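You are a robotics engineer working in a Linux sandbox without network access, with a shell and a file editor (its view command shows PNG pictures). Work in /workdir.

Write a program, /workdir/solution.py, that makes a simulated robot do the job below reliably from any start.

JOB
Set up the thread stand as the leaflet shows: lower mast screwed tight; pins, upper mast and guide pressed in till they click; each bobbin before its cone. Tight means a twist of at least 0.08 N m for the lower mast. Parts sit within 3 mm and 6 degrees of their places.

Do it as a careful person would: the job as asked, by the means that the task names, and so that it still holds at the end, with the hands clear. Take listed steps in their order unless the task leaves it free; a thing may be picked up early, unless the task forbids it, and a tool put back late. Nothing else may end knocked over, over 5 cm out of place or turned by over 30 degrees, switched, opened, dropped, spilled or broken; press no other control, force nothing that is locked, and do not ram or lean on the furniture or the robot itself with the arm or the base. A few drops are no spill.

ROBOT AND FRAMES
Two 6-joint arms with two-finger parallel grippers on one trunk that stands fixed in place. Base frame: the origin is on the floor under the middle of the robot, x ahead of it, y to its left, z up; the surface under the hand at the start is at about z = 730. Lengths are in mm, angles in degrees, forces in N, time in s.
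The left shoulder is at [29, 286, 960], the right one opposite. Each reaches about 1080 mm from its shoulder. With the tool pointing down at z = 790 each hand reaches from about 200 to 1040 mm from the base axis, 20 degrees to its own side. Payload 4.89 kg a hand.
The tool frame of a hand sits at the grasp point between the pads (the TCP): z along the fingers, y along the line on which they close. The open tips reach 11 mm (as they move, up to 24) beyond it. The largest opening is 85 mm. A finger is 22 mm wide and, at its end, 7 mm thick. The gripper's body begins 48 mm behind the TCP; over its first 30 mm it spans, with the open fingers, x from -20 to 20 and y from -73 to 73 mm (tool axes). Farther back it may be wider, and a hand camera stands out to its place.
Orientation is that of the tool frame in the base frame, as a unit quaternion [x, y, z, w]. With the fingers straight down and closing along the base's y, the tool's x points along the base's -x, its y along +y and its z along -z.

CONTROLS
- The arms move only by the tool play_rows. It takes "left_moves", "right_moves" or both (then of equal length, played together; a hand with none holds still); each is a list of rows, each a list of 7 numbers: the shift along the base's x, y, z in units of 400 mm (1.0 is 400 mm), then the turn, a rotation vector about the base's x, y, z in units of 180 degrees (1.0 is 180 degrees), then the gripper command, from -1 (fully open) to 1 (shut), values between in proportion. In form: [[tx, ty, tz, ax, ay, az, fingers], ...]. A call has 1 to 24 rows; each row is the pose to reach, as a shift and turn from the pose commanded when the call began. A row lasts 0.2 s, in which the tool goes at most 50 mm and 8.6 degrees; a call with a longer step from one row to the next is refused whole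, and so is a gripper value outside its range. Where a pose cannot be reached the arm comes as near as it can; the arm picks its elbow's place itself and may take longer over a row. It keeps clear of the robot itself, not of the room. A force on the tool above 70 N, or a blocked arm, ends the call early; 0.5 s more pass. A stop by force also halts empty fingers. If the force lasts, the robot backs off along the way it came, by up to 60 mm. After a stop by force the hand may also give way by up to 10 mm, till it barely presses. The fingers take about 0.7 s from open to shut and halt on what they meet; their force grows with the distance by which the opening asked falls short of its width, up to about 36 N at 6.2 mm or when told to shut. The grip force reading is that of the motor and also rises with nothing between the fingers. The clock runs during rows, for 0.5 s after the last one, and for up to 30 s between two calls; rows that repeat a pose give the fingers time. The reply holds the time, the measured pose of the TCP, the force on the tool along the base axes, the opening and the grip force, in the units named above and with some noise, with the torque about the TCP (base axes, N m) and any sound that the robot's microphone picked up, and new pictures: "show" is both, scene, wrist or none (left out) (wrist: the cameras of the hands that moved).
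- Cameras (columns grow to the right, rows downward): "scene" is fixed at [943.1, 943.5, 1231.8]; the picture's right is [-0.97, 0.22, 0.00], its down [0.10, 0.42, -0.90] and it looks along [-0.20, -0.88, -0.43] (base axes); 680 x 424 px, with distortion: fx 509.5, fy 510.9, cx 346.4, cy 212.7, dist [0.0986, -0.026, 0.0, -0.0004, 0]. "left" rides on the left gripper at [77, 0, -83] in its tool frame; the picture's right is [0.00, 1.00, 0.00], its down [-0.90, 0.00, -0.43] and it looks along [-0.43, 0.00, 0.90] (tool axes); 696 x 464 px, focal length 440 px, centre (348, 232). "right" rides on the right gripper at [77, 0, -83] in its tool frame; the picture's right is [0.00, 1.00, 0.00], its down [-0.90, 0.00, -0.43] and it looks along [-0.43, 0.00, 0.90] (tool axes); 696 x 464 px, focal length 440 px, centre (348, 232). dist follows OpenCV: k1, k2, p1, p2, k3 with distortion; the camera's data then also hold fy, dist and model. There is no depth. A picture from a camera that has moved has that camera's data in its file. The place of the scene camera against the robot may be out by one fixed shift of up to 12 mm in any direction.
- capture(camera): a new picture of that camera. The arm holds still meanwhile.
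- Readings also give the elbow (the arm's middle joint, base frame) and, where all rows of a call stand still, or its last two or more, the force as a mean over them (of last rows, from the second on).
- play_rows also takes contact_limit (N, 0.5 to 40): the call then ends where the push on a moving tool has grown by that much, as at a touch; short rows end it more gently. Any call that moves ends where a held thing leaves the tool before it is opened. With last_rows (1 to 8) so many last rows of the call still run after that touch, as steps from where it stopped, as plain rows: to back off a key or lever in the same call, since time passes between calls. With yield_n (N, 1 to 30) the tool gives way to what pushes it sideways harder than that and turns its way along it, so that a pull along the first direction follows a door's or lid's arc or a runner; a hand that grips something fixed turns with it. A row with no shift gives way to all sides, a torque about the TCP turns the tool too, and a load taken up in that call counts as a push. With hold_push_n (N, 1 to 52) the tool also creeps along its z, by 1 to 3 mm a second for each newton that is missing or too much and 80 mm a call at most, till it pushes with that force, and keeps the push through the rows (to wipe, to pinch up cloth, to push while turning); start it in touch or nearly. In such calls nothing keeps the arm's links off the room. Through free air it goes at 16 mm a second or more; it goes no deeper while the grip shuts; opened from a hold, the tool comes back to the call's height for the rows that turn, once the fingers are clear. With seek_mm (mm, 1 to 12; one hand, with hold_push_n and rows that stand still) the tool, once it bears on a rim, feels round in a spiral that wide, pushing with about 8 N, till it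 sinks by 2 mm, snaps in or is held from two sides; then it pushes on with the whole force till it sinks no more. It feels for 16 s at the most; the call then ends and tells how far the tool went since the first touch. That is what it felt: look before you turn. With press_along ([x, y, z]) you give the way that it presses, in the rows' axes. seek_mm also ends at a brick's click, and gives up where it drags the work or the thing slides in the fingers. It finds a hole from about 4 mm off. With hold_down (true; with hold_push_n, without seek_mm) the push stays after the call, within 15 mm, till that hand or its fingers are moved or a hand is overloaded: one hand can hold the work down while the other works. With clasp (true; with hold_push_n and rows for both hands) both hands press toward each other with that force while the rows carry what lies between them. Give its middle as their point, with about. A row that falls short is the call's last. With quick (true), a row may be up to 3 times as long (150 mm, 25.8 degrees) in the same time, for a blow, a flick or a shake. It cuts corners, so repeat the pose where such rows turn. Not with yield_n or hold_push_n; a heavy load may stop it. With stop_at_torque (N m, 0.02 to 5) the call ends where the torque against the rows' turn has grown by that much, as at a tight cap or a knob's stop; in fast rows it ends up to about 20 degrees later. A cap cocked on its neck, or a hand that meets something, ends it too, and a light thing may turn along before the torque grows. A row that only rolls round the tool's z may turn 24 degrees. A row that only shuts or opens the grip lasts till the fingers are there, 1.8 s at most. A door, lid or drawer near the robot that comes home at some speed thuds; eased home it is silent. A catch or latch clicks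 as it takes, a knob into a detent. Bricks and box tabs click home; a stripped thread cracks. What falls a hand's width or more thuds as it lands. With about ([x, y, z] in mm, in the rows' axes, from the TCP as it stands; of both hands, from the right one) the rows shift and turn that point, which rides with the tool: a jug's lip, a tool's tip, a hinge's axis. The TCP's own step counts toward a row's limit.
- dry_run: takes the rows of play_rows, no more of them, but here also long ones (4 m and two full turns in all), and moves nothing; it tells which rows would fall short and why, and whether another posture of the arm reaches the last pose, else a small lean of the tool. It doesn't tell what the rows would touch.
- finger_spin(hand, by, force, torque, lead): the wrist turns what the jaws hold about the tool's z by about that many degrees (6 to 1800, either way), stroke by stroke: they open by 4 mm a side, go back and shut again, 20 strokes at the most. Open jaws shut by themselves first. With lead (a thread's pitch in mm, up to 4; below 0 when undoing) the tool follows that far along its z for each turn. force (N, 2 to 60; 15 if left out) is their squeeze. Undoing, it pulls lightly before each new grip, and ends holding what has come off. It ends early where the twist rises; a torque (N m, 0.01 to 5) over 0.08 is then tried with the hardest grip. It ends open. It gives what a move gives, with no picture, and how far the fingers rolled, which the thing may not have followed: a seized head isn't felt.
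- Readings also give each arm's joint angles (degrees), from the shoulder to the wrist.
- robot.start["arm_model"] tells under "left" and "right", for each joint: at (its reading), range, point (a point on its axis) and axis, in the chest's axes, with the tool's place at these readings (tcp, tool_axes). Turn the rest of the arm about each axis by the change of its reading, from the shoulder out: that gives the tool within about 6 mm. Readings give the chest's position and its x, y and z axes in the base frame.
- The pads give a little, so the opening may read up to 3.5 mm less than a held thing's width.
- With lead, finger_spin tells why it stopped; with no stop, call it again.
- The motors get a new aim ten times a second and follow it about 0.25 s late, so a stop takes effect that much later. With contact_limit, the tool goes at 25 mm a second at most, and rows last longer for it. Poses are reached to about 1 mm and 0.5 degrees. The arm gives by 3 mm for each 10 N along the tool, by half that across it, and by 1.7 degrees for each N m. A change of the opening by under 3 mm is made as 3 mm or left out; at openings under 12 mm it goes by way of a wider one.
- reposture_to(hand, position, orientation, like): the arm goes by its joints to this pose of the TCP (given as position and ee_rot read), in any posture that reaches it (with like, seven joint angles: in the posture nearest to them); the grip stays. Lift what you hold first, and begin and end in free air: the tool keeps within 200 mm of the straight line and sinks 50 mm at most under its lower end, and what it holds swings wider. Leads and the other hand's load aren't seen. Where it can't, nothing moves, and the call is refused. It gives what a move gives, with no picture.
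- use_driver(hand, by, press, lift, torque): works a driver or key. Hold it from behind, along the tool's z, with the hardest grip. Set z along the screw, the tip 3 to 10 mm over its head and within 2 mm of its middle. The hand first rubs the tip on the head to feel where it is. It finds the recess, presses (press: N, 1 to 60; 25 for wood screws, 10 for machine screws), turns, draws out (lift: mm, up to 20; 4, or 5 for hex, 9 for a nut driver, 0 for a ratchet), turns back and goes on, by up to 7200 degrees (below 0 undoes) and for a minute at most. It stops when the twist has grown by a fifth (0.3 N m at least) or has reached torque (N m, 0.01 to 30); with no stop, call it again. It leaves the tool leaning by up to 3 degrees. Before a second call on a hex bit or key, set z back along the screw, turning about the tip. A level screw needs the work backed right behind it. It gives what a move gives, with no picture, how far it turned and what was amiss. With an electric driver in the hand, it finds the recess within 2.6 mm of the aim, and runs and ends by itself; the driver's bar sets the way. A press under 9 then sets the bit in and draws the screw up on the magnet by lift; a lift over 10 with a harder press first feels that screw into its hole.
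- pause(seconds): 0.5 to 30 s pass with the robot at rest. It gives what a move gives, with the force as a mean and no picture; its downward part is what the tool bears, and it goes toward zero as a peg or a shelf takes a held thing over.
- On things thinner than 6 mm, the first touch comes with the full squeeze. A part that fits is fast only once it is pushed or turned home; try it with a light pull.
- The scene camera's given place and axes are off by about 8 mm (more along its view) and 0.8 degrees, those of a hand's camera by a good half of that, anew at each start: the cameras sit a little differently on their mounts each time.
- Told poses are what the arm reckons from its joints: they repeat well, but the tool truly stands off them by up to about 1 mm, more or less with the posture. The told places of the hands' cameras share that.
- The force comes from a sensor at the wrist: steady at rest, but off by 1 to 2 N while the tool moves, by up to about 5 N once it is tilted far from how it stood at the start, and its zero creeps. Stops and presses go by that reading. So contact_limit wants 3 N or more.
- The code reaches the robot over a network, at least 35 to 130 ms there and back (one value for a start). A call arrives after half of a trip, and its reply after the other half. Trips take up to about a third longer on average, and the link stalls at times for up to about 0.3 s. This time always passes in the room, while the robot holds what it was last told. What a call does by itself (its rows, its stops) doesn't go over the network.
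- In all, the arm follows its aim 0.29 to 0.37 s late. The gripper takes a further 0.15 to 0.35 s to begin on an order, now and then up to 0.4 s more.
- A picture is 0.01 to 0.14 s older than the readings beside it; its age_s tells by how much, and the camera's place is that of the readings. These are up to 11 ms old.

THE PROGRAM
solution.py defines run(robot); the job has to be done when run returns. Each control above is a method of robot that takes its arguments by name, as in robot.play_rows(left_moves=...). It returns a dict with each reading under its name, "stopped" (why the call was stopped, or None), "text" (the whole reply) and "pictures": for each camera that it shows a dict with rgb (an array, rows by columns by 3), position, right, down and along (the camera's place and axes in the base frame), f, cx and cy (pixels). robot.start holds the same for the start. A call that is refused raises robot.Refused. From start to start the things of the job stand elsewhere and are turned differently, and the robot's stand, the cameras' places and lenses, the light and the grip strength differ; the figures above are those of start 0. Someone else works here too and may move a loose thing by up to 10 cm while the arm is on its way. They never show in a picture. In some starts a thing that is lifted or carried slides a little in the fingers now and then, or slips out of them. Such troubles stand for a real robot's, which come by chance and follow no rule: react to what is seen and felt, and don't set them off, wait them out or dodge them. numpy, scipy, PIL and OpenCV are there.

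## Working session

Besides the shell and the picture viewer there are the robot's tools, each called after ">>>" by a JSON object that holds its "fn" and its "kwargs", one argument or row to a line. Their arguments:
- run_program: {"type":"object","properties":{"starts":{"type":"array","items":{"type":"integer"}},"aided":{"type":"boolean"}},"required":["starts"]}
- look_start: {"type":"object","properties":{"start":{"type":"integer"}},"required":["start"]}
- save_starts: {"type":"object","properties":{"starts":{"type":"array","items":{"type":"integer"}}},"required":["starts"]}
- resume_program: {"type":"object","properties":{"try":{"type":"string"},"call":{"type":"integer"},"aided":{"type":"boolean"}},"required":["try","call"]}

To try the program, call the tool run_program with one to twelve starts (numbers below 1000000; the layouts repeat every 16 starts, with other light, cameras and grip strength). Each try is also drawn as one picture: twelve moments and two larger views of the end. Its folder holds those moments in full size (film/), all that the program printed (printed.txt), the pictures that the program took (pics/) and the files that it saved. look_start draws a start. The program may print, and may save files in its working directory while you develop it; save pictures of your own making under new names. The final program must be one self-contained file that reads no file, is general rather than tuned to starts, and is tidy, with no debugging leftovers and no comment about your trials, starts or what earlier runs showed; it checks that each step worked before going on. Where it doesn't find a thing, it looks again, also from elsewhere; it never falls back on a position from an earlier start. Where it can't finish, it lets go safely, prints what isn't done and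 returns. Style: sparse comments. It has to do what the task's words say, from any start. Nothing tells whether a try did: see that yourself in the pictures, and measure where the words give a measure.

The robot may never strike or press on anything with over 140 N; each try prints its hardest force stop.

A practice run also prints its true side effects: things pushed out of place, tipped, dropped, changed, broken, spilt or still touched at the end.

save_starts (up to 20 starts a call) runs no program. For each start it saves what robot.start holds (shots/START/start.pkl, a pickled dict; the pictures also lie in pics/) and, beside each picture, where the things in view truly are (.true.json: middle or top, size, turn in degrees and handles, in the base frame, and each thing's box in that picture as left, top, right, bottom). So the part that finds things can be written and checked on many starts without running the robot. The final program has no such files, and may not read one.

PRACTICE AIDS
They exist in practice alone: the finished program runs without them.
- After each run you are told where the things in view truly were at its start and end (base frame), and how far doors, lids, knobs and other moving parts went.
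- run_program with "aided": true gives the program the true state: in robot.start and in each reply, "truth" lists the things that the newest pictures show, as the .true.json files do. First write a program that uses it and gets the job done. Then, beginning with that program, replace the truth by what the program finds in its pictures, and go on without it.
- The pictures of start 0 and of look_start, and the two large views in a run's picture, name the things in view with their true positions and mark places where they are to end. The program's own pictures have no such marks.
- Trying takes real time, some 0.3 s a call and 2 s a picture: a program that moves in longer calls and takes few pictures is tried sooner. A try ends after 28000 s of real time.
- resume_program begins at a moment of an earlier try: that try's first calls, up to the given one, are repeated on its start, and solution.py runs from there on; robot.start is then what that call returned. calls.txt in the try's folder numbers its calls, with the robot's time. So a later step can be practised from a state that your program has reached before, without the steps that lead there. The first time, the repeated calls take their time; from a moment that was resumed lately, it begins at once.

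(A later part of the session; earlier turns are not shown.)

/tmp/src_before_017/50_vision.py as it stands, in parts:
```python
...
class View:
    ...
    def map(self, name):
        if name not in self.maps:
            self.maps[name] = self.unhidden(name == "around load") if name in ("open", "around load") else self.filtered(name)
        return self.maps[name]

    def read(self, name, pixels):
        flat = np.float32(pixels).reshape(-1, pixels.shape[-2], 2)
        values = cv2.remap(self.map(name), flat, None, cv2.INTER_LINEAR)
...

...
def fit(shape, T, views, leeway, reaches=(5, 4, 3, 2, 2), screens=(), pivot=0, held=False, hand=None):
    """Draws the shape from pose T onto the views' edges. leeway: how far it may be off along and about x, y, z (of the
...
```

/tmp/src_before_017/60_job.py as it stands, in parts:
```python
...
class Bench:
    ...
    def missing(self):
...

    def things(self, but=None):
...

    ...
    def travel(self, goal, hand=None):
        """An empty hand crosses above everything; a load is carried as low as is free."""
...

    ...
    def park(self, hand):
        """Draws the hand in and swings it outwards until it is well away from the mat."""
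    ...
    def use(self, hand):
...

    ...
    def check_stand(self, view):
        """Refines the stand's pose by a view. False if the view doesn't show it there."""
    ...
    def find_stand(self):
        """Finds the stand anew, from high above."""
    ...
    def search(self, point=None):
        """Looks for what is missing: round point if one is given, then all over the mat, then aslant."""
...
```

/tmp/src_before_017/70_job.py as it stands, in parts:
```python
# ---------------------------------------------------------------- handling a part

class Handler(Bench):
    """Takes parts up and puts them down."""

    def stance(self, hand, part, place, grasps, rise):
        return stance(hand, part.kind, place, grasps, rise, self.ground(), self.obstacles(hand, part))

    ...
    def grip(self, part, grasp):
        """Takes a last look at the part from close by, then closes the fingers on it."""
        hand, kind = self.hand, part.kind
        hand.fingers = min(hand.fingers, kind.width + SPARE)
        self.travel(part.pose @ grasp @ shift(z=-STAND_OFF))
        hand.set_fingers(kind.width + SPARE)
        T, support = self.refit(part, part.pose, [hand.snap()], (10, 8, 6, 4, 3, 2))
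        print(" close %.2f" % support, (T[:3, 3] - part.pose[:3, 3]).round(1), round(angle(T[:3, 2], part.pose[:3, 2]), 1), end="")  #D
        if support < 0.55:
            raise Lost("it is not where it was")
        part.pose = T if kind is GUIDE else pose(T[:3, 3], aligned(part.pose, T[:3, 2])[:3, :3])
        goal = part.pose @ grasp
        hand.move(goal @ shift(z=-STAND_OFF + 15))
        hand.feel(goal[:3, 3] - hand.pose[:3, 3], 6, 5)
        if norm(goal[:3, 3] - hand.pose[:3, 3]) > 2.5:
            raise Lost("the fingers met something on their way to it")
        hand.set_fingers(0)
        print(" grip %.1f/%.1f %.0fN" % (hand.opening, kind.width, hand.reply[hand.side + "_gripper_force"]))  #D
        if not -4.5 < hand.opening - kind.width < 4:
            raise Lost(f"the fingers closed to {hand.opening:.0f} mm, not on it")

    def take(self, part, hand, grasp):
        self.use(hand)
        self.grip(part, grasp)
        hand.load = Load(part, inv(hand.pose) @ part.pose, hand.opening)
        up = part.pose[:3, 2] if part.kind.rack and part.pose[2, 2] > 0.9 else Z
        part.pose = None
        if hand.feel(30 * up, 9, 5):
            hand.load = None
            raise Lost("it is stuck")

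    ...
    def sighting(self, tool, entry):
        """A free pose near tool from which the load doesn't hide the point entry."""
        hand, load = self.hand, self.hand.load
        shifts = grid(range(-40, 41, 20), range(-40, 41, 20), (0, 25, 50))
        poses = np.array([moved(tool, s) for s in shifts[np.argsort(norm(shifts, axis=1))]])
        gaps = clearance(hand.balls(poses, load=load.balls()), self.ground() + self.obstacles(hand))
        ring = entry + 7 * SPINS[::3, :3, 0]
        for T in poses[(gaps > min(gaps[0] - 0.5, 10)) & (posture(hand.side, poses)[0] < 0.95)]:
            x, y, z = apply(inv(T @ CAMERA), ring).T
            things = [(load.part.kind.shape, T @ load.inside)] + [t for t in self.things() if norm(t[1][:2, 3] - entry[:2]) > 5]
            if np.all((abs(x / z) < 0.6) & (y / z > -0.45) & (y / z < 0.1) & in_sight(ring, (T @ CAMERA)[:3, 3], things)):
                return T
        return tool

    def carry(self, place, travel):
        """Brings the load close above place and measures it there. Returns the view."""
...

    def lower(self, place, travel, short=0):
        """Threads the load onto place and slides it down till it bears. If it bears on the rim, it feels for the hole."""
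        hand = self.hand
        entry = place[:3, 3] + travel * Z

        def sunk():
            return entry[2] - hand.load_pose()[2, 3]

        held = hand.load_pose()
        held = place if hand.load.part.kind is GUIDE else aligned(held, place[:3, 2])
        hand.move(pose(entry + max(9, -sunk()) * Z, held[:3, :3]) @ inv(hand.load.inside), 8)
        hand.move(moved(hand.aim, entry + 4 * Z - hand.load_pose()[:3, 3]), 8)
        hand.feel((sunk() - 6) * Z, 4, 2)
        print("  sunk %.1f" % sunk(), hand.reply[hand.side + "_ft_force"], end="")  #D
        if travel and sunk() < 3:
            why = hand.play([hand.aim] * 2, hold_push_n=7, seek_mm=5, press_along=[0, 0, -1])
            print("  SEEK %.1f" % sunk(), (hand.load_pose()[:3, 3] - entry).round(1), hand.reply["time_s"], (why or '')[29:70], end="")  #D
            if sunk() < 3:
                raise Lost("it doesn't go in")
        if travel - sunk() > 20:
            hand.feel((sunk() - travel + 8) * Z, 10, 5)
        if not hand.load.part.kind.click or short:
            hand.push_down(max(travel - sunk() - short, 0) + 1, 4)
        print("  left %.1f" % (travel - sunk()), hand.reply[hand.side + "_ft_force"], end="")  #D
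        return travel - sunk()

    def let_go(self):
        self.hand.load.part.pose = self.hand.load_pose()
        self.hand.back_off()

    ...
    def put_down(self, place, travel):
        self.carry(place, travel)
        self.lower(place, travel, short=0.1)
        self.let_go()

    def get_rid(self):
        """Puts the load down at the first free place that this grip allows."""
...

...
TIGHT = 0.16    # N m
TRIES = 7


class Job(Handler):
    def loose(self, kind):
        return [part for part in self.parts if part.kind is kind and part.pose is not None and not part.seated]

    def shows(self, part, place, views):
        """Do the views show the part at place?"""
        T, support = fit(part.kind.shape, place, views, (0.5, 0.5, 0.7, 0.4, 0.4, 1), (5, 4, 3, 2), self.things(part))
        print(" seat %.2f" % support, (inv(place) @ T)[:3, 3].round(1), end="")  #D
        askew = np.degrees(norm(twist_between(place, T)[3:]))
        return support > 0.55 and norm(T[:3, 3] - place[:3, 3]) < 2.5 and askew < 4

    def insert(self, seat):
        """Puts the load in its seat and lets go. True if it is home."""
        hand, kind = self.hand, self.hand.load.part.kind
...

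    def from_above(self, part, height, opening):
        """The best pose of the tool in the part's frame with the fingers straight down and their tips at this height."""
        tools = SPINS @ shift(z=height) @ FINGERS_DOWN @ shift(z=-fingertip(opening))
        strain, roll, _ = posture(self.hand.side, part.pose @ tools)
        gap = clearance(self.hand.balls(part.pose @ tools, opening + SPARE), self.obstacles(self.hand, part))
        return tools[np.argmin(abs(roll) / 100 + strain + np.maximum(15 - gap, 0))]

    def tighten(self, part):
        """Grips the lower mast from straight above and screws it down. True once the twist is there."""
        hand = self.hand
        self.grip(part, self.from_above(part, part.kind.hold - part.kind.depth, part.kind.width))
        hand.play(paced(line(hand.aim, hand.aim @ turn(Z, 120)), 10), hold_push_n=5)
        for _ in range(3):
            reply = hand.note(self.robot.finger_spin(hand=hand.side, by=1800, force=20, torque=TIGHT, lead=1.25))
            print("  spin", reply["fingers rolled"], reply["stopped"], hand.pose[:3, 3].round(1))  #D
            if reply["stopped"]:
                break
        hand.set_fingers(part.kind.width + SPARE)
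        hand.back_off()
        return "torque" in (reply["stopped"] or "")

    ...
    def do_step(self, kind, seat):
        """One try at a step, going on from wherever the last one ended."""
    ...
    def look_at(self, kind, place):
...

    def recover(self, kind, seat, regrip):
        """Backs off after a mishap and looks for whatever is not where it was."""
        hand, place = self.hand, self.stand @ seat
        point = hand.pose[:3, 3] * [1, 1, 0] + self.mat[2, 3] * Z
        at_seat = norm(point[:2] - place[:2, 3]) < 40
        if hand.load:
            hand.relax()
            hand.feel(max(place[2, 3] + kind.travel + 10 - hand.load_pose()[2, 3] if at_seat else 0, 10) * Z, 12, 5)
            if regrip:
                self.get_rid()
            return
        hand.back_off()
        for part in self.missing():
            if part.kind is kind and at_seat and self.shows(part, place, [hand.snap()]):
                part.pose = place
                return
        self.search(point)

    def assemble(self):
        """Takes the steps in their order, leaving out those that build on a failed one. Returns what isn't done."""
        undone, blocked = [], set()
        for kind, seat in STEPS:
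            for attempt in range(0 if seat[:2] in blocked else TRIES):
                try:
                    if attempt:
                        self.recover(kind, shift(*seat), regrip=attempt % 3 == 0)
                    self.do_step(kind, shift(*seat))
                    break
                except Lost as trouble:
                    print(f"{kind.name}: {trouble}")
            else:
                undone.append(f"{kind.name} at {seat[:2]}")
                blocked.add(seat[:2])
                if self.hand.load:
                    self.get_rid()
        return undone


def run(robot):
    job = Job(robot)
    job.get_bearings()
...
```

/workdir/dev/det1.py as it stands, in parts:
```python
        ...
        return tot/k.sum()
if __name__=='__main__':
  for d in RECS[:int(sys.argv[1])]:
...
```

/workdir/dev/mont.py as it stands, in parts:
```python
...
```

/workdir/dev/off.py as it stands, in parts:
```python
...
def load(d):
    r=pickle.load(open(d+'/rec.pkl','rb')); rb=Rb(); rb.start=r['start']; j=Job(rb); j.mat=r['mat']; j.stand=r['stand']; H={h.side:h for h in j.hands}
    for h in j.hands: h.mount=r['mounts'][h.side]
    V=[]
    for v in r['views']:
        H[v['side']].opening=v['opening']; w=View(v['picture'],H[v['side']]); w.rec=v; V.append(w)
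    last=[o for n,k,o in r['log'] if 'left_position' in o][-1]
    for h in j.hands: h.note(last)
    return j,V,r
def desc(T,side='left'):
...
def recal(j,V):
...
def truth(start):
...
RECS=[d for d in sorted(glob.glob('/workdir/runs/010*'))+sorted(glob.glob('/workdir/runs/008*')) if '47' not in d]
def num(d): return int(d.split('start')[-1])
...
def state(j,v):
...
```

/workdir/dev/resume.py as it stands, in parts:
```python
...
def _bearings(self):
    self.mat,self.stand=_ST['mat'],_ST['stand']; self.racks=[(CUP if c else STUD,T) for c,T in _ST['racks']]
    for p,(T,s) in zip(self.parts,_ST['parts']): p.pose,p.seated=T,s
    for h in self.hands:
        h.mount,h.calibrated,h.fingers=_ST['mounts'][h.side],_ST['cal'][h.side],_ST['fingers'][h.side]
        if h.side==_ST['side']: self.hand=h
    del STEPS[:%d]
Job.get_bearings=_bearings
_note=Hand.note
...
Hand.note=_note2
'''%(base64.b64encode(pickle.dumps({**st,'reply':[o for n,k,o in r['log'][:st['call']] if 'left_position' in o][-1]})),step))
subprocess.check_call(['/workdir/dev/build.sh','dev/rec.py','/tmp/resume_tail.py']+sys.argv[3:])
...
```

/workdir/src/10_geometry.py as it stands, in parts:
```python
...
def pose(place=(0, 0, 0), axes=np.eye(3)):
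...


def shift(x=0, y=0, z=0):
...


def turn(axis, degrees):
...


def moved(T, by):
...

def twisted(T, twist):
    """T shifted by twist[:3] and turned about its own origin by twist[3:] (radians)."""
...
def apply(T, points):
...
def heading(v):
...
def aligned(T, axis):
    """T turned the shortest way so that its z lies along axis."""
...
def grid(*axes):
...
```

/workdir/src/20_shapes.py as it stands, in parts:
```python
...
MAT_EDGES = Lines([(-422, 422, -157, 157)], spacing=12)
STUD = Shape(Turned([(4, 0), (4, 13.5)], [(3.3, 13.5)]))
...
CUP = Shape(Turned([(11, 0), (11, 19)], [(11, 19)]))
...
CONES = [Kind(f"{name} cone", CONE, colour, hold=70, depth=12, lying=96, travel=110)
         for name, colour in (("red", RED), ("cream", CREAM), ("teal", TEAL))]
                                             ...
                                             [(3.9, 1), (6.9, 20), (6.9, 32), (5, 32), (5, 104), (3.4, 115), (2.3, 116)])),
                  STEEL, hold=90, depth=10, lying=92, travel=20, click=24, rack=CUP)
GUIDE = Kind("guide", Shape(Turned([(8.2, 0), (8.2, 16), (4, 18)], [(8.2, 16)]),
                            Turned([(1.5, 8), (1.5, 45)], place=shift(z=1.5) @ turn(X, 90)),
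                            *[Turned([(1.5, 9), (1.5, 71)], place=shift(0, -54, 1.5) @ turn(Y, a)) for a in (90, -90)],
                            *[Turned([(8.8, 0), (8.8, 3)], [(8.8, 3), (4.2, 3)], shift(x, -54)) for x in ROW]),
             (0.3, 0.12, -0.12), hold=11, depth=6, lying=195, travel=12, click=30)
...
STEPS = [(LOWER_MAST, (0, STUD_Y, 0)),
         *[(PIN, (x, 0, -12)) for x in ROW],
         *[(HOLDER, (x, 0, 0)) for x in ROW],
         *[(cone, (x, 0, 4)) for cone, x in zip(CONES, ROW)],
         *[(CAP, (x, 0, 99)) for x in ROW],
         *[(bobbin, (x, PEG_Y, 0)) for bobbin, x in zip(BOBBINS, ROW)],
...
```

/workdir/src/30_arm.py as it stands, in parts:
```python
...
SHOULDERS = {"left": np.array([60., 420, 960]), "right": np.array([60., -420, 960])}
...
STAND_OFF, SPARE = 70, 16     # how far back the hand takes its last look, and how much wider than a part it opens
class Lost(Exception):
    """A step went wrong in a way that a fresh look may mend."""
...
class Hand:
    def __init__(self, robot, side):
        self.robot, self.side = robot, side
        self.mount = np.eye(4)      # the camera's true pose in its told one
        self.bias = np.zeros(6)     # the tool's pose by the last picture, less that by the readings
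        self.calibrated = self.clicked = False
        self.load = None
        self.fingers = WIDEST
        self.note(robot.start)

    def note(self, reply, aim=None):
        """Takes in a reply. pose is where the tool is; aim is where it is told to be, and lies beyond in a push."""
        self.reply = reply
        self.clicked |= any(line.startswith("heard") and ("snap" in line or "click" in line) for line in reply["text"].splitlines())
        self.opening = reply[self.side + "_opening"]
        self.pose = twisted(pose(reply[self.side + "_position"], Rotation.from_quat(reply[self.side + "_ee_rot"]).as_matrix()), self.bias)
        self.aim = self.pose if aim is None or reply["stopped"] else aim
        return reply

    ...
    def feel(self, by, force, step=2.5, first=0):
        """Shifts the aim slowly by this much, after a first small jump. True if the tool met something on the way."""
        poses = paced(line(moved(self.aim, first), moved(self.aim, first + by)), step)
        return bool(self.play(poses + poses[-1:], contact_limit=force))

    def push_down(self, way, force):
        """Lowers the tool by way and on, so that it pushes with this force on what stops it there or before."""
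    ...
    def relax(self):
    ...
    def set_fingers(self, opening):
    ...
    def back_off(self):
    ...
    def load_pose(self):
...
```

```bash
cd /workdir; python3 - <<'E'
def sub(f,a,b,n=1):
    s=open(f).read(); assert s.count(a)>=1,(f,a); assert n!=1 or s.count(a)==1,(f,a,s.count(a)); open(f,'w').write(s.replace(a,b))
def between(f,a,b,new):
    s=open(f).read(); i=s.index(a); k=s.index(b,i) if b else len(s); open(f,'w').write(s[:i]+new+s[k:])
sub('src/20_shapes.py','lying=92, travel=20','lying=92, travel=19')
f='src/70_job.py'
sub(f,'''# ---------------------------------------------------------------- handling a part

''','''# ---------------------------------------------------------------- handling a part

# Where to try for a hole, in a widening spiral; the camera is less sure along the tool's x than across it.
PROBES = [0.55 * np.sqrt(k) * turn(Z, 137.5 * k)[:3, 0] * [1.5, 1, 0] for k in range(16)]


''')
sub(f,'''        if norm(goal[:3, 3] - hand.pose[:3, 3]) > 2.5:
            raise''','''        if norm(goal[:3, 3] - hand.pose[:3, 3]) > 2.5:
            hand.back_off()
            raise''')
sub(f,'''        if not -4.5 < hand.opening - kind.width < 4:
            raise Lost(f"the fingers closed to {hand.opening:.0f} mm, not on it")
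''','''        if not -4.5 < hand.opening - kind.width < 4:
            hand.back_off()
            raise Lost("the fingers didn't close on it")
''')
sub(f,'''            hand.load = None
            raise Lost("it is stuck")''','''            self.let_go()
            raise Lost("it is stuck")''')
sub(f,"grid(range(-40, 41, 20), range(-40, 41, 20), (0, 25, 50))","grid(range(-60, 61, 20), range(-60, 61, 20), (0, 25, 50))")
between(f,'    def lower(self','    def let_go','''    def thread(self, place, entry):
        """Sets the load, turned like place, on the point entry; if it bears on a rim, lifts it and tries close by."""
        hand = self.hand
        held = place if hand.load.part.kind is GUIDE else aligned(hand.load_pose(), place[:3, 2])
        for k, probe in enumerate(PROBES):
            spot = entry + apply(turn(Z, heading(hand.pose[:3, 1]) - 90), probe)
            (hand.move if k else self.travel)(pose(spot + 6 * Z, held[:3, :3]) @ inv(hand.load.inside))
            hand.feel(-14 * Z, 6, 2, first=(spot - hand.load_pose()[:3, 3]) * [1, 1, 0])
            print("  sunk %.1f" % (entry[2] - hand.load_pose()[2, 3]), (hand.load_pose()[:2, 3] - entry[:2]).round(1), end="")  #D
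            if entry[2] - hand.load_pose()[2, 3] > 3.6:
                return
        raise Lost("it doesn't go in")

    def lower(self, place, travel, lean=np.zeros(3), short=0):
        """Slides the load down to place, drawing a leaning post upright. Returns how far above place it stopped."""
        hand = self.hand

        def left():
            return hand.load_pose()[2, 3] - place[2, 3]

        if travel:
            self.thread(place, place[:3, 3] + travel * Z + lean)
        else:
            self.travel(moved(place, 6 * Z) @ inv(hand.load.inside))
        if norm(lean) > 1.2:
            hand.feel(-lean, 6)
        if left() > 20:
            hand.feel((8 - left()) * Z, 10, 5)
        if short or not hand.load.part.kind.click:
            hand.push_down(max(left() - short, 0) + 1, 4)
        print("  left %.1f" % left(), hand.reply[hand.side + "_ft_force"], end="")  #D
        return left()

''')
between(f,'    def shows(self','    def from_above','''    def locate(self, part, place, views):
        """Where the views show a part near place, given the play of pins and masts, and how well they bear it out."""
        pivot = part.kind.shape.top - 120
        screens = self.things(part) + ([(self.hand.load.part.kind.shape, self.hand.load_pose())] if self.hand.load else [])
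        starts = [place @ shift(z=pivot) @ turn(X, a) @ turn(Y, b) @ shift(z=-pivot) for a, b in grid(*[np.arange(-2, 3) * 1.2] * 2)]
        return max((fit(part.kind.shape, T, views, (0.3, 0.3, 0.3, 1, 1, 1), (6, 4, 3, 2), screens, pivot) for T in starts),
                   key=lambda found: found[1])

    def shows(self, part, place, views):
        """Do the views show the part at place?"""
        T, support = self.locate(part, place, views)
        print(" seat %.2f" % support, (apply(inv(place) @ T, part.kind.shape.top * Z) - part.kind.shape.top * Z).round(1), end="")  #D
        return support > 0.55 and norm(apply(T, part.kind.shape.middle) - apply(place, part.kind.shape.middle)) < 3

    def lean(self, place, view):
        """How far the top of the pin or mast that stands at place is off its axis."""
        posts = [part for part in self.parts if part.seated and part.kind.rack and norm(part.pose[:2, 3] - place[:2, 3]) < 5]
        for post in sorted(posts, key=lambda part: -part.pose[2, 3])[:1]:
            T, support = self.locate(post, post.pose, [view])
            top = post.kind.shape.top * Z
            print("  lean %.2f" % support, (apply(T, top) - apply(post.pose, top)).round(1), end="")  #D
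            if support > 0.6:
                return (apply(T, top) - apply(post.pose, top)) * [1, 1, 0]
        return np.zeros(3)

    def insert(self, seat):
        """Puts the load in its seat and lets go. True if it is home."""
        hand, kind = self.hand, self.hand.load.part.kind
        view = self.carry(self.stand @ seat, kind.travel)
        if not self.check_stand(view):
            self.find_stand()
            raise Lost("the stand is not where it was")
        place = self.stand @ seat
        hand.clicked = False
        left = self.lower(place, kind.travel, self.lean(place, view), kind.thread)
        if kind.click and not hand.clicked:
            hand.push_down(left, kind.click)
            left = hand.load_pose()[2, 3] - place[2, 3]
            print("  push left %.1f" % left, hand.clicked, hand.reply[hand.side + "_ft_force"], end="")  #D
        if left > kind.thread + 4 and not hand.clicked:
            raise Lost(f"it sticks {left:.0f} mm above its seat")
        self.let_go()
        return hand.clicked or not (kind.click or kind.thread)

''')
between(f,'    def recover(self',None,'''    def recover(self, kind, seat, regrip):
        """Lifts the load clear after a mishap or, with an empty hand, looks for whatever is not where it was."""
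        hand, place = self.hand, self.stand @ seat
        point = hand.pose[:3, 3] * [1, 1, 0] + self.mat[2, 3] * Z
        at_seat = norm(point[:2] - place[:2, 3]) < 40
        hand.relax()
        if hand.load:
            hand.feel(max(place[2, 3] + kind.travel + 10 - hand.load_pose()[2, 3] if at_seat else 0, 10) * Z, 12, 5)
            if regrip:
                self.get_rid()
            return
        hand.set_fingers(max(hand.opening, kind.width + SPARE))
        for part in self.missing():
            if part.kind is kind and at_seat and self.shows(part, place, self.look_at(kind, place)):
                part.pose = place
                return
        self.search(point)

    def assemble(self):
        """Takes the steps in their order, each only once the one before it has worked."""
        for kind, seat in STEPS[self.done:]:
            for attempt in range(TRIES):
                try:
                    if attempt:
                        self.recover(kind, shift(*seat), regrip=attempt % 3 == 0)
                    self.do_step(kind, shift(*seat))
                    break
                except Lost as trouble:
                    print(f"{kind.name}: {trouble}")
            else:
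                raise Lost(f"the {kind.name} could not be fitted")

    def withdraw(self):
        """Puts down whatever is held and takes the hand away."""
        if self.hand.load:
            self.hand.relax()
            self.hand.feel(20 * Z, 12, 5)
            self.get_rid()
        self.park(self.hand)


def run(robot):
    job = Job(robot)
    for stage in (job.get_bearings, job.assemble):
        try:
            stage()
        except Lost as trouble:
            print(f"Stopped: {trouble}. Not done:", ", ".join(kind.name for kind, _ in STEPS[job.done:]))
            break
    for _ in range(3):
        try:
            return job.withdraw()
        except Lost as trouble:
            print(f"While withdrawing: {trouble}")
''')
sub(f,'''class Job(Handler):
''','''class Job(Handler):
    @property
    def done(self):
        return sum(part.seated for part in self.parts)

''')
sub(f,"TRIES = 7","TRIES = 9")
sub('dev/resume.py',"    del STEPS[:%d]\n","")
sub('dev/resume.py',"[-1]})),step))","[-1]})),))")
E
cat > dev/sum.py <<'E'
import sys,re
for d in sys.argv[1:]:
    t=open(d+'/printed.txt').read(); print('==',d)
    f=lambda p:[float(x) for x in re.findall(p,t)]
    g=lambda x:('%g'%x).replace('0.','.',1) if 0<abs(x)<1 else '%g'%x
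    for name,p in (('close',r'close (\d\S+)'),('hand',r' hand (\d\S+)'),('stand',r'stand (\d\S+)'),('lean',r'lean (\d\S+)'),('seat',r' seat (\d\S+)')):
        x=sorted(f(p)); print(' ',name,' '.join(map(g,x[:4])),'..',g(x[len(x)//2]) if x else '',end=';')
    print()
    N=lambda s:sum(float(x)**2 for x in s.split()[:2])**.5
    print('  leans',' '.join(g(round(N(s),1)) for s in re.findall(r'lean \S+ \[(.*?)\]',t)),' seats',' '.join(g(round(N(s),1)) for s in re.findall(r' seat \d\S+ \[(.*?)\]',t)))
    print('  sunk',' | '.join(' '.join(re.findall(r'sunk (\S+)',l)) for l in t.splitlines() if 'sunk' in l))
    print('  left',' '.join(map(g,f(r' left (-?\d+\.\d)'))))
    print('  tilt',' '.join(a[0]+b for a,b in re.findall(r'(left|right) cost \S+ tilt (\S+)',t)),' grip',sorted(set(re.findall(r'(\d+)N',t))),'t',re.findall(r'OK t (\d+)',t)[-1:])
    for l in t.splitlines():
        if re.search(r'SLID',l): print('   ',re.search(r'\[v\d+ c\d+\] hand [^S]*SLID',l).group(0))
        if re.search(r'PRESS|!!|: |spot|Error|real |calib|Not done',l): print('   ',l[-250:])
E
dev/build.sh dev/rec.py; python3 - <<'E'
exec(open('/workdir/dev/off.py').read())
j,V,r=load('runs/016_start13')
for i in (17,20,23,31,34,37,40,51,54,57,60,63,66,69,72,75):
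    v=V[i]; state(j,v); j.hand.pose=v.tool
    if v.rec['load']: print(i,'load'); continue
    k,s=STEPS[sum(p.seated for p in j.parts)] if i<45 else (None,None)
    part=min((p for p in j.parts if p.pose is not None and not p.seated),key=lambda p:norm(p.pose[:3,3]-v.tool[:3,3]))
    t=time.time(); print(i,part.kind.name,end=''); print(j.shows(part,part.pose,[v]),'%.2f'%(time.time()-t))
E
```

```text
17 lower mast seat 0.83 [ 0.7 -0.4 -0. ]True 0.25
20 pin seat 0.76 [ 0.2 -0.1 -0.1]True 0.16
23 pin seat 0.72 [-0.5 -0.8  0. ]True 0.17
31 pin seat 0.77 [-0.6 -0.6  0.1]True 0.17
34 cone holder seat 0.73 [-0.   0.2  0.2]True 0.20
37 cone holder seat 0.80 [-0.2 -0.1  0.2]True 0.20
40 cone holder seat 0.84 [-0.2 -0.1  0.2]True 0.19
51 cream cone seat 0.78 [-0.6  0.7 -0. ]True 0.22
54 teal cone seat 0.84 [-0.4 -0.6  0.1]True 0.26
57 cap seat 0.86 [-0.2 -0.2  0. ]True 0.22
60 cap seat 0.88 [-0.9  0.1 -0. ]True 0.20
63 red bobbin seat 0.94 [-0.6 -0.5  0.1]True 0.17
66 cream bobbin seat 0.81 [-0.4 -0.3  0.1]True 0.18
69 teal bobbin seat 0.95 [ 0.6 -0.3  0.1]True 0.18
72 upper mast seat 0.82 [-0.3 -0.7  0. ]True 0.24
75 guide seat 0.72 [ 0.2 -1.2  0.1]True 0.45
```

```bash
cd /workdir; cat > /tmp/a8.py <<'E'
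exec(open('/workdir/dev/off.py').read())
for d in ('012_start0','015_start1','016_start13'):
    j,V,r=load('runs/'+d); out=[]
    for i,v in enumerate(V):
        if v.rec['load'] is None or v.rec['stand'] is None or (d[:3]=='012' and i>100): continue
        state(j,v); j.hand.pose=v.tool; part=j.hand.load.part; k=part.kind
        at=apply(inv(j.stand),(v.tool@j.hand.load.inside)[:3,3])
        if abs(at[0])>130 or abs(at[1])>100: continue
        s=min([(norm(np.array(s[:2])-at[:2]),s) for kk,s in STEPS if kk is k])[1]
        out.append('%s %.2f'%(k.name[-6:],j.locate(part,j.stand@shift(*s),[v])[1]))
    print(d,', '.join(out))
E
python3 /tmp/a8.py; ls dev; sed -n 1,60p dev/plan_test.py 2>/dev/null
```

```text
012_start0 r mast 0.35, pin 0.34, pin 0.39, pin 0.33, holder 0.24, holder 0.21, holder 0.28, d cone 0.28, m cone 0.30, l cone 0.30, cap 0.43, cap 0.36, cap 0.45, bobbin 0.29, bobbin 0.32, bobbin 0.30, bobbin 0.33, bobbin 0.30, bobbin 0.29, r mast 0.36
015_start1 r mast 0.35, pin 0.36, pin 0.36, pin 0.39, holder 0.29, holder 0.00, holder 0.00, holder 0.00, holder 0.00, holder 0.00, holder 0.29, holder 0.31, d cone 0.30, l cone 0.34, cap 0.45, cap 0.46, bobbin 0.31, bobbin 0.32, bobbin 0.36, bobbin 0.33, bobbin 0.36, bobbin 0.33, bobbin 0.35, bobbin 0.32, bobbin 0.33, r mast 0.33, guide 0.39
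016_start13 r mast 0.28, pin 0.32, pin 0.33, pin 0.31, pin 0.26, pin 0.27, pin 0.29, holder 0.27, holder 0.25, holder 0.26, m cone 0.39, l cone 0.56, cap 0.43, cap 0.41, bobbin 0.29, bobbin 0.27, bobbin 0.29, r mast 0.41, guide 0.28
build.sh
cal0.py
calls.py
det1.py
det2.py
e1.py
e2.py
e3.py
meas.py
mont.py
off.py
rec.py
resume.py
sum.py
t_back.py
t_settle.py
xlib.py
```

```bash
cd /workdir; ls /tmp/*.py | head -80; python3 - <<'E'
exec(open('/workdir/dev/off.py').read())
for t in truth(13): print({k:v for k,v in t.items() if k not in('box',)})
print(RECS)
r=pickle.load(open(RECS[0]+'/rec.pkl','rb')); print(r.keys(), r['views'][-1].keys())
E
```

```text
/tmp/a.py
/tmp/a1.py
/tmp/a2.py
/tmp/a3.py
/tmp/a4.py
/tmp/a5.py
/tmp/a6.py
/tmp/a7.py
/tmp/a8.py
/tmp/lf.py
/tmp/m1.py
/tmp/m2.py
/tmp/m3.py
/tmp/m4.py
/tmp/off2.py
/tmp/resume_tail.py
/tmp/t.py
/tmp/tab.py
{'name': 'stand base', 'centre': [725.0, 53.0, 754.0], 'size': [246.0, 146.0, 31.0], 'yaw': -135.0, 'tilt': 0, 'foot_top_z': [739.0, 770.0]}
{'name': 'cone holder', 'centre': [836.0, 199.0, 759.0], 'size': [48.0, 48.0, 40.0], 'yaw': -135.0, 'tilt': 0, 'foot_top_z': [739.0, 779.0]}
{'name': 'red thread cone', 'centre': [666.0, -367.0, 753.0], 'size': [54.0, 54.0, 95.0], 'yaw': -137.0, 'tilt': 96, 'foot_top_z': [713.0, 792.0]}
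{'name': 'spool cap', 'centre': [682.0, -177.0, 749.0], 'size': [27.0, 28.0, 21.0], 'yaw': 150.0, 'tilt': 0, 'foot_top_z': [739.0, 760.0]}
{'name': 'red wound bobbin', 'centre': [735.0, -108.0, 745.0], 'size': [20.0, 21.0, 12.0], 'yaw': 79.0, 'tilt': 0, 'foot_top_z': [739.0, 751.0]}
{'name': 'cone holder', 'centre': [744.0, 228.0, 759.0], 'size': [48.0, 48.0, 40.0], 'yaw': -44.0, 'tilt': 0, 'foot_top_z': [739.0, 779.0]}
{'name': 'cream thread cone', 'centre': [660.0, 162.0, 786.0], 'size': [54.0, 54.0, 95.0], 'yaw': -110.0, 'tilt': 0, 'foot_top_z': [739.0, 834.0]}
{'name': 'spool cap', 'centre': [657.0, -277.0, 749.0], 'size': [27.0, 28.0, 21.0], 'yaw': -123.0, 'tilt': 0, 'foot_top_z': [739.0, 760.0]}
{'name': 'cream wound bobbin', 'centre': [863.0, 122.0, 745.0], 'size': [20.0, 21.0, 12.0], 'yaw': 125.0, 'tilt': 0, 'foot_top_z': [739.0, 751.0]}
{'name': 'cone holder', 'centre': [899.0, 331.0, 759.0], 'size': [48.0, 48.0, 40.0], 'yaw': 58.0, 'tilt': 0, 'foot_top_z': [739.0, 779.0]}
{'name': 'teal thread cone', 'centre': [919.0, 162.0, 786.0], 'size': [54.0, 54.0, 95.0], 'yaw': -135.0, 'tilt': 0, 'foot_top_z': [739.0, 834.0]}
{'name': 'spool cap', 'centre': [524.0, 85.0, 740.0], 'size': [27.0, 28.0, 21.0], 'yaw': 114.0, 'tilt': 0, 'foot_top_z': [730.0, 751.0]}
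{'name': 'teal wound bobbin', 'centre': [824.0, -32.0, 745.0], 'size': [20.0, 21.0, 12.0], 'yaw': -135.0, 'tilt': 0, 'foot_top_z': [739.0, 751.0]}
{'name': 'spool pin', 'centre': [1039.0, 170.0, 802.0], 'size': [8.0, 8.0, 126.0], 'yaw': -135.0, 'tilt': 0, 'foot_top_z': [739.0, 865.0]}
{'name': 'spool pin', 'centre': [1001.0, 131.0, 802.0], 'size': [8.0, 8.0, 126.0], 'yaw': -135.0, 'tilt': 0, 'foot_top_z': [739.0, 865.0]}
{'name': 'spool pin', 'centre': [962.0, 92.0, 802.0], 'size': [8.0, 8.0, 126.0], 'yaw': -135.0, 'tilt': 0, 'foot_top_z': [739.0, 865.0]}
['/workdir/runs/010_start32', '/workdir/runs/010_start34', '/workdir/runs/010_start35', '/workdir/runs/010_start37', '/workdir/runs/010_start38', '/workdir/runs/010_start40', '/workdir/runs/010_start42', '/workdir/runs/010_start43', '/workdir/runs/010_start44', '/workdir/runs/008_start1', '/workdir/runs/008_start13']
dict_keys(['views', 'log', 'start', 'mounts', 'mat', 'stand']) dict_keys(['call', 'side', 'picture', 'opening', 'aim', 'truth'])
```

```bash
cd /workdir; sed -i 's/return support > 0.55 and norm(apply(T/return support > 0.58 and norm(apply(T/' src/70_job.py
cat > dev/mklay.py <<'E'
exec(open('/workdir/dev/off.py').read())
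L={}
for d in RECS:
    j,V,r=load(d); j.hand=V[0].hand
    j.spot(V); print(d,[p.kind.name for p in j.missing()])
    L[num(d)%16]=dict(mat=j.mat,stand=j.stand,parts=[p.pose for p in j.parts],racks=[(s is CUP,T) for s,T in j.racks])
names={'lower mast':'lower','pin':'spool pin','cone holder':'cone holder','cap':'spool cap','upper mast':'upper','guide':'guide'}
for s in range(16):
    if s in L: continue
    T=truth(s); b=[t for t in T if 'base' in t['name']][0]
    ref=L[0 if b['yaw']<-100 else 1]; stand=moved(ref['stand'],np.r_[b['centre'][:2],754.3]-ref['stand'][:3,3]); M=stand@inv(ref['stand'])
    parts=[]; 
    for (kind,_),R in zip(STEPS,ref['parts']):
        key=names.get(kind.name) or kind.name.replace(' cone',' thread cone').replace(' bobbin',' wound bobbin')
        t=next((t for t in T if key in t['name']),None)
        if t: T.remove(t)
        if t is None or kind.rack or kind is GUIDE: parts.append(M@R); t is None and not kind.rack and print(s,'no',kind.name)
        else: parts.append(shift(*t['centre'][:2],(739 if t['foot_top_z'][0]>733 else 730.5)-.7))
    L[s]=dict(mat=M@ref['mat'],stand=stand,parts=parts,racks=[(c,M@R) for c,R in ref['racks']])
pickle.dump(L,open('/workdir/dev/layouts.pkl','wb'))
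E
python3 dev/mklay.py 2>&1 | grep -v spot
cat > dev/mock.py <<'E'
"""kinematic dry run of the planning: mock.py layout..."""
exec(open('/workdir/dev/off.py').read())
import io,contextlib,re
L=pickle.load(open('/workdir/dev/layouts.pkl','rb'))
class Fake:
    class Refused(Exception): pass
    def __init__(s,start):
        s.start=start; s.t=0; s.P={d:pose(start[d+'_position'],Rotation.from_quat(start[d+'_ee_rot']).as_matrix()) for d in SHOULDERS}; s.w={d:85 for d in SHOULDERS}; s.width=0
    def reply(s):
        o=dict(stopped=None,text='heard: snap',time_s=s.t); o['fingers rolled']=0
        for d,T in s.P.items(): o.update({d+'_position':T[:3,3],d+'_ee_rot':Rotation.from_matrix(T[:3,:3]).as_quat(),d+'_opening':s.w[d],d+'_gripper_force':0,d+'_ft_force':0})
        return o
    def play_rows(s,**k):
        for d in SHOULDERS:
            if rows:=k.get(d+'_moves'):
                R=np.array(rows); s.P[d]=twisted(s.P[d],R[-1,:6]*np.repeat([400,np.pi],3)); w=(1-R[-1,6])/2*85; s.w[d]=w if w else s.width
                st=np.diff(np.vstack([np.zeros(3),R[:,:3]*400]),axis=0); assert norm(st,axis=1).max()<50
                s.t+=.6+(np.maximum(norm(st,axis=1)/25,.2).sum() if 'contact_limit' in k else .2*len(rows))
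        return s.reply()
    def finger_spin(s,**k): s.t+=100; return {**s.reply(),'stopped':'torque'}
Hand.snap=lambda h:None
Job.refit=lambda j,p,T,*a:(setattr(j.robot,'width',p.kind.width),(T,1))[1]
Job.check_load=lambda j,v:None
Job.check_stand=Job.shows=lambda *a:True
Job.lean=lambda *a:np.zeros(3)
Job.calibrate=lambda j,v:setattr(j.hand,'calibrated',True)
Job.search=lambda *a:None
def make(n):
    l=L[n]; j=Job(Fake(pickle.load(open('/workdir/shots/%d/start.pkl'%n,'rb')))); j.mat,j.stand=l['mat'],l['stand']; j.racks=[(CUP if c else STUD,T) for c,T in l['racks']]
    for p,T in zip(j.parts,l['parts']): p.pose=T
    return j
if __name__=='__main__':
  for n in map(int,sys.argv[1:]):
    j=make(n); o=io.StringIO(); t=time.process_time()
    with contextlib.redirect_stdout(o):
        try: j.use(j.hands[0]); j.assemble(); j.withdraw()
        except Lost as e: print('FAILED:',e)
    o=o.getvalue()
    print(n,'t%.0f cpu%.0f'%(j.robot.t,time.process_time()-t),' '.join(a[0]+b+('!%s'%c if float(c)>4 else '') for a,c,b in re.findall(r'(left|right) cost (\S+) tilt (\S+)',o)),sorted(set(re.findall(r'[a-zA-Z ]+: .*',o))))
E
(python3 dev/mock.py 0 1 2 3 4 5 6 7 > /tmp/m_a.txt 2>&1 &  python3 dev/mock.py 8 9 10 11 12 13 14 15 > /tmp/m_b.txt 2>&1; wait); cat /tmp/m_a.txt /tmp/m_b.txt
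```

```text
/workdir/runs/010_start32 []
/workdir/runs/010_start34 []
/workdir/runs/010_start35 []
/workdir/runs/010_start37 ['red cone', 'upper mast']
/workdir/runs/010_start38 ['teal cone']
/workdir/runs/010_start40 []
/workdir/runs/010_start42 []
/workdir/runs/010_start43 ['pin', 'teal cone']
/workdir/runs/010_start44 []
/workdir/runs/008_start1 ['lower mast', 'pin', 'pin', 'pin', 'cone holder', 'cone holder', 'cone holder', 'red cone', 'cream cone', 'teal cone', 'cap', 'cap', 'cap', 'red bobbin', 'cream bobbin', 'teal bobbin', 'guide']
/workdir/runs/008_start13 ['lower mast', 'pin', 'pin', 'pin', 'cone holder', 'cone holder', 'cream cone', 'teal cone', 'cap', 'cap', 'cap', 'red bobbin', 'teal bobbin', 'guide']
Traceback (most recent call last):
  File "/workdir/dev/mklay.py", line 17, in <module>
    if t is None or kind.rack or kind is GUIDE: parts.append(M@R); t is None and not kind.rack and print(s,'no',kind.name)
                                                             ~^~
ValueError: matmul: Input operand 1 does not have enough dimensions (has 0, gufunc core with signature (n?,k),(k,m?)->(n?,m?) requires 1)
Traceback (most recent call last):
  File "/workdir/dev/mock.py", line 4, in <module>
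    L=pickle.load(open('/workdir/dev/layouts.pkl','rb'))
                  ~~~~^^^^^^^^^^^^^^^^^^^^^^^^^^^^^^^^^
FileNotFoundError: [Errno 2] No such file or directory: '/workdir/dev/layouts.pkl'
Traceback (most recent call last):
  File "/workdir/dev/mock.py", line 4, in <module>
    L=pickle.load(open('/workdir/dev/layouts.pkl','rb'))
                  ~~~~^^^^^^^^^^^^^^^^^^^^^^^^^^^^^^^^^
FileNotFoundError: [Errno 2] No such file or directory: '/workdir/dev/layouts.pkl'
```

```bash
cd /workdir; python3 - <<'E'
s=open('dev/mklay.py').read()
s=s.replace("for d in RECS:\n    j,V,r=load(d); j.hand=V[0].hand\n","for d in RECS[:-2]:\n    j,V,r=load(d); j.hand=V[0].hand; recal(j,V); j.mat=fit(MAT_EDGES,j.mat,V,(15,15,.01,.01,.01,3),(24,16,12,8,5,3))[0]\n")
s=s.replace("names={","for d in ('015_start1','016_start13'):\n    L[num(d)]=pickle.load(open('runs/'+d+'/rec.pkl','rb'))['states'][0]\nnames={")
open('dev/mklay.py','w').write(s)
E
python3 dev/mklay.py 2>&1 | cut -c1-150
```

```text
  spot cone holder 0.69 [ 107. -124.  -16.] 0
  spot red cone 0.66 [421. 125. -16.] 0
  spot pin 0.66 [-304.  133.  -15.] 3
  spot cream cone 0.62 [-279.  -92.  -16.] 0
/workdir/runs/010_start32 []
/workdir/runs/010_start34 []
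  spot teal bobbin 0.92 [-10. 130. -16.] 0
  spot cone holder 0.91 [-249.  -55.  -16.] 0
  spot cap 0.89 [215. 112. -15.] 0
  spot cone holder 0.88 [-182.  -25.  -16.] 0
  spot lower mast 0.87 [275. 135. -15.] 0
  spot red bobbin 0.87 [-216.  112.  -16.] 0
  spot guide 0.86 [307. -76. -16.] 0
  spot cap 0.85 [325. 178. -15.] 0
  spot cap 0.85 [ 119. -124.  -16.] 0
  spot upper mast 0.83 [330. 125. -15.] 0
  spot pin 0.83 [-251.  140.  -15.] 0
  spot pin 0.82 [-305.  140.  -15.] 0
  spot teal cone 0.8 [-215.   60.  -16.] 0
  spot cream bobbin 0.79 [122. 114. -16.] 0
  spot red cone 0.79 [420. 117. -15.] 0
  spot pin 0.78 [-196.  140.  -16.] 0
  spot cone holder 0.73 [ -39. -146.  -18.] 18
  spot cream cone 0.7 [-358.  -60.  -17.] 0
/workdir/runs/010_start35 []
  spot red bobbin 0.91 [-70. 130. -16.] 0
  spot teal bobbin 0.9 [-10. 130. -15.] 0
  spot guide 0.9 [305.  -5. -14.] 0
  spot cream bobbin 0.89 [116. 128. -15.] 0
  spot cap 0.89 [176. 122. -14.] 0
  spot cap 0.88 [231.  75. -14.] 0
  spot cone holder 0.87 [-178.  -14.  -17.] 0
  spot cone holder 0.87 [-320.  -95.  -18.] 0
  spot lower mast 0.87 [275. 135. -13.] 0
  spot pin 0.84 [-250.  140.  -16.] 0
  spot pin 0.84 [-305.  140.  -17.] 0
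  spot upper mast 0.82 [330. 125. -14.] 0
  spot teal cone 0.81 [-215.   60.  -17.] 0
  spot cone holder 0.81 [-229. -147.  -20.] 16
  spot cap 0.81 [ -73. -143.  -19.] 31
  spot pin 0.78 [-195.  141.  -16.] 0
  spot cream cone 0.77 [-378.   29.  -18.] 0
  spot red cone 0.76 [ 136. -137.  -16.] 0
/workdir/runs/010_start37 []
  spot lower mast 0.69 [275. 135. -15.] 0
/workdir/runs/010_start38 []
/workdir/runs/010_start40 []
  spot cap 0.69 [ 118. -145.  -19.] 32
  spot pin 0.67 [-250.  140.  -15.] 0
  spot cream cone 0.67 [-292.   62.  -16.] 0
  spot red cone 0.66 [298. 266. -24.] 0
/workdir/runs/010_start42 []
  spot pin 0.7 [-249.  140.  -16.] 0
/workdir/runs/010_start43 []
  spot upper mast 0.69 [330. 125. -16.] 0
/workdir/runs/010_start44 []
Traceback (most recent call last):
  File "/workdir/dev/mklay.py", line 19, in <module>
    if t is None or kind.rack or kind is GUIDE: parts.append(M@R); t is None and not kind.rack and print(s,'no',kind.name)
                                                             ~^~
ValueError: setting an array element with a sequence. The requested array has an inhomogeneous shape after 1 dimensions. The detected shape was (2,) +
```

```bash
cd /workdir; sed -i "s/\['states'\]\[0\]$/['states'][0]; L[num(d)]['parts']=[T for T,_ in L[num(d)]['parts']]/" dev/mklay.py; python3 dev/mklay.py 2>&1 | grep -v spot| cut -c1-150
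(python3 dev/mock.py 0 1 2 3 4 5 6 7 > /tmp/m_a.txt 2>&1 &  python3 dev/mock.py 8 9 10 11 12 13 14 15 > /tmp/m_b.txt 2>&1; wait); cat /tmp/m_a.txt /tmp/m_b.txt
```

```text
/workdir/runs/010_start32 []
/workdir/runs/010_start34 []
/workdir/runs/010_start35 []
/workdir/runs/010_start37 []
/workdir/runs/010_start38 []
/workdir/runs/010_start40 []
/workdir/runs/010_start42 []
/workdir/runs/010_start43 []
/workdir/runs/010_start44 []
4 no guide
7 no guide
9 no guide
14 no guide
15 no guide
0 t494 cpu30 l0 l20 l30 l40 l30 l30 l30 l0 l0 l10 l0 l0 l0 l10 l10 l10 l0 l0 []
1 t513 cpu47 l0 l0 l0 l0 l30 l20!4.6 l30 l0 l10 l0 l0 l0 l40!4.5 l10 l10 l10 l0 l0 []
2 t521 cpu48 l0 l0 l0 l0 l30 l-50!4.1 l30 l10 l0 l0 l0 l0 l40!4.6 l10 l10 l10 l0 l0 []
3 t497 cpu39 l10 l30 l30 l40 l30 l30 l30 l0 l10 l10 l0 l0 l0 l20 l10 l10 l10 l10 []
4 t549 cpu61 l0 l0 l0 l10 l30 l-50 l30 l0 l0 l0 l0 l0 l-30 l10 l10 r30!7.8 l0 r20!8.6 l0 l10 []
5 t487 cpu34 l10 l30 l40 l40 l30 l30 l30 l0 l30 l20 l0 l0 l0 l10 l10 l10 l10 l10 []
6 t501 cpu49 l0 l0 l0 l0 l30 l50 l30 l0 l0 l0 l0 l10 l-10 l10 l10 l10 l0 l0 []
7 t504 cpu48 l0 l0 l0 l0 l30 l-50!4.1 l30 l10 l0 l0 l0 l0 l10 l10 l10 l10 l0 l0 []
8 t489 cpu31 l10 l30 l30 l40 l30 l30 l30 l10 l30 l10 l0 l0 l0 l10 l10 l10 l10 l10 []
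9 t488 cpu30 l0 l30 l30 l40 l30 l30 l30 l0 l0 l10 l0 l0 l0 l10 l10 l10 l10 l10 []
10 t501 cpu33 l0 l20 l30 l40 l30 l30 l30 l20 l20 l10 l0 l0 l0 l10 l10 l10 l0 l0 []
11 t502 cpu44 l0 l0 l0 l0 l30 l50 l30 l0 l0 l0 l0 l10 l20 l10 l10 l10 l0 l0 []
12 t503 cpu40 l0 l0 l0 l0 l30 l30 l30 l0 l0 l0 l10 l10 l-10 l10 l10 l10 l0 l0 []
13 t242 cpu83 l10 l30 l30 l40 l30 l30 l30 l0 r-75!10.1 r10 r10 r10 r10 r10 r10 r10 r10 r10 ['FAILED: the red cone could not be fitted', 'red cone: no free way for the right hand']
14 t496 cpu48 l0 l0 l0 l0 l30 l50 l30 l10 l0 l0 l0 l0 l10 l10 l10 l10 l0 l0 []
15 t508 cpu47 l0 l0 l0 l0 l30 l50 l30 l0 l0 l0 l0 l10 l10 l10 l10 l10 l0 l0 []
```

```bash
cd /workdir; cat > /tmp/b1.py <<'E'
import sys; sys.argv=sys.argv[:1]
exec(open('/workdir/dev/mock.py').read())
j=make(13); S=inv(j.stand)
for p in j.parts: print(p.kind.name,apply(S,p.pose[:3,3]).round(),(S@p.pose)[:3,2].round(2))
print('shoulders',[apply(S,s).round() for s in SHOULDERS.values()])
_take=Job.take
def take(j,part,hand,grasp):
    if part.kind is CONES[0]: print('\nTAKE',hand.side,'part',apply(S,part.pose[:3,3]).round(),'tool',desc(part.pose@grasp,hand.side),'z in stand',(S@part.pose@grasp)[:3,2].round(2),'x',(S@part.pose@grasp)[:3,0].round(2))
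    _take(j,part,hand,grasp)
Job.take=take
_tr=Job.travel
def tr(j,goal,hand=None):
    h=hand or j.hand
    if j.done==7: print('\n  travel',h.side,desc(h.pose,h.side),'->',desc(goal,h.side),apply(S,goal[:3,3]).round())
    _tr(j,goal,hand)
Job.travel=tr
TRIES=2
o=io.StringIO()
with contextlib.redirect_stdout(o):
    try: j.use(j.hands[0]); j.assemble()
    except Lost as e: print(e)
print(o.getvalue()[o.getvalue().index('plan red cone'):])
E
python3 /tmp/b1.py
```

```text
lower mast [275. 135. -16.] [ 0.   -0.01  1.  ]
pin [-305.  140.  -16.] [ 0. -0.  1.]
pin [-251.  140.  -15.] [ 0.01 -0.    1.  ]
pin [-195.  140.  -15.] [ 0.   -0.01  1.  ]
cone holder [-320.  -74.  -16.] [ 0.   -0.01  1.  ]
cone holder [-182.  -25.  -16.] [ 0.   -0.01  1.  ]
cone holder [-137. -110.  -16.] [ 0.   -0.01  1.  ]
red cone [336. 209.   7.] [ 0.07  0.98 -0.16]
cream cone [ -32. -123.  -16.] [ 0.   -0.01  1.  ]
teal cone [-209.   61.  -15.] [-0.07 -0.02  1.  ]
cap [193. 132. -16.] [ 0.   -0.01  1.  ]
cap [ 119. -165.  -26.] [ 0.   -0.01  1.  ]
cap [281. 185. -15.] [ 0.   -0.01  1.  ]
red bobbin [107. 121. -16.] [ 0.   -0.01  1.  ]
cream bobbin [-147.   49.  -16.] [ 0.   -0.01  1.  ]
teal bobbin [-10. 130. -16.] [ 0.   -0.01  1.  ]
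upper mast [330. 125. -15.] [-0.   -0.01  1.  ]
guide [318. -68. -16.] [ 0. -0.  1.]
shoulders [array([ 211., -730.,  202.]), array([ 805., -136.,  204.])]
plan red cone left cost 0.1 tilt 0 tip 58.0plan red cone right cost 10.1 tilt -75 tip 66.9
TAKE right part [336. 209.   7.] tool [ 683. -387.  757.] yaw 131 tilt 25 strain 0.00 roll -148 z in stand [-0.04 -0.41 -0.91] x [ 0.06  0.91 -0.41]

  travel left [639.  27. 854.] yaw -45 tilt 30 strain 0.00 roll -23 -> [ 446.  524. 1130.] yaw 15 tilt 0 strain 0.00 roll -20 [-135. -531.  373.]

  travel right [ 343. -703. 1130.] yaw -45 tilt 0 strain 0.00 roll -20 -> [ 781.   92. 1015.] yaw -180 tilt -28 strain 0.12 roll -153 [-67.  11. 261.]

  travel right [ 781.   92. 1015.] yaw 180 tilt -28 strain 0.12 roll -153 -> [ 601.  -70. 1015.] yaw 165 tilt -28 strain 0.00 roll -141 [175.  -2. 261.]

  travel right [ 601.  -70. 1015.] yaw 165 tilt -28 strain 0.00 roll -141 -> [ 583.  106. 1015.] yaw -180 tilt -28 strain 0.00 roll -143 [  63. -139.  260.]

  travel right [ 583.  106. 1015.] yaw 180 tilt -28 strain 0.00 roll -143 -> [ 701. -410.  821.] yaw 131 tilt 25 strain 0.00 roll -150 [344. 310.  68.]
 close 1.00 [0. 0. 0.] 0.0 grip 43.3/43.3 0N

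  travel right [ 683. -387.  787.] yaw 131 tilt 25 strain 0.00 roll -148 -> [610. -83. 821.] yaw 105 tilt -75 strain 0.81 roll -31 [177.  15.  66.]

  travel right [610. -83. 821.] yaw 105 tilt -75 strain 0.81 roll -31 -> [619. -99. 817.] yaw -45 tilt -75 strain 0.01 roll 15 [182.  32.  62.]
  left -4.0 0plan red cone right cost 0.9 tilt 10 tip 58.2
TAKE right part [182.  23. -20.] tool [613. -90. 814.] yaw -90 tilt 10 strain 0.00 roll 113 z in stand [ 0.12  0.13 -0.98] x [-0.7  -0.7  -0.18]

  travel right [ 667. -146.  825.] yaw -45 tilt -75 strain 0.00 roll 14 -> [613. -78. 883.] yaw -90 tilt 10 strain 0.00 roll 114 [172.  13. 128.]
red cone: no free way for the right hand
plan red cone right cost 0.9 tilt 10 tip 58.2
TAKE right part [182.  23. -20.] tool [613. -90. 814.] yaw -90 tilt 10 strain 0.00 roll 113 z in stand [ 0.12  0.13 -0.98] x [-0.7  -0.7  -0.18]

  travel right [ 667. -146.  825.] yaw -45 tilt -75 strain 0.00 roll 14 -> [613. -78. 883.] yaw -90 tilt 10 strain 0.00 roll 114 [172.  13. 128.]
red cone: no free way for the right hand
the red cone could not be fitted
```

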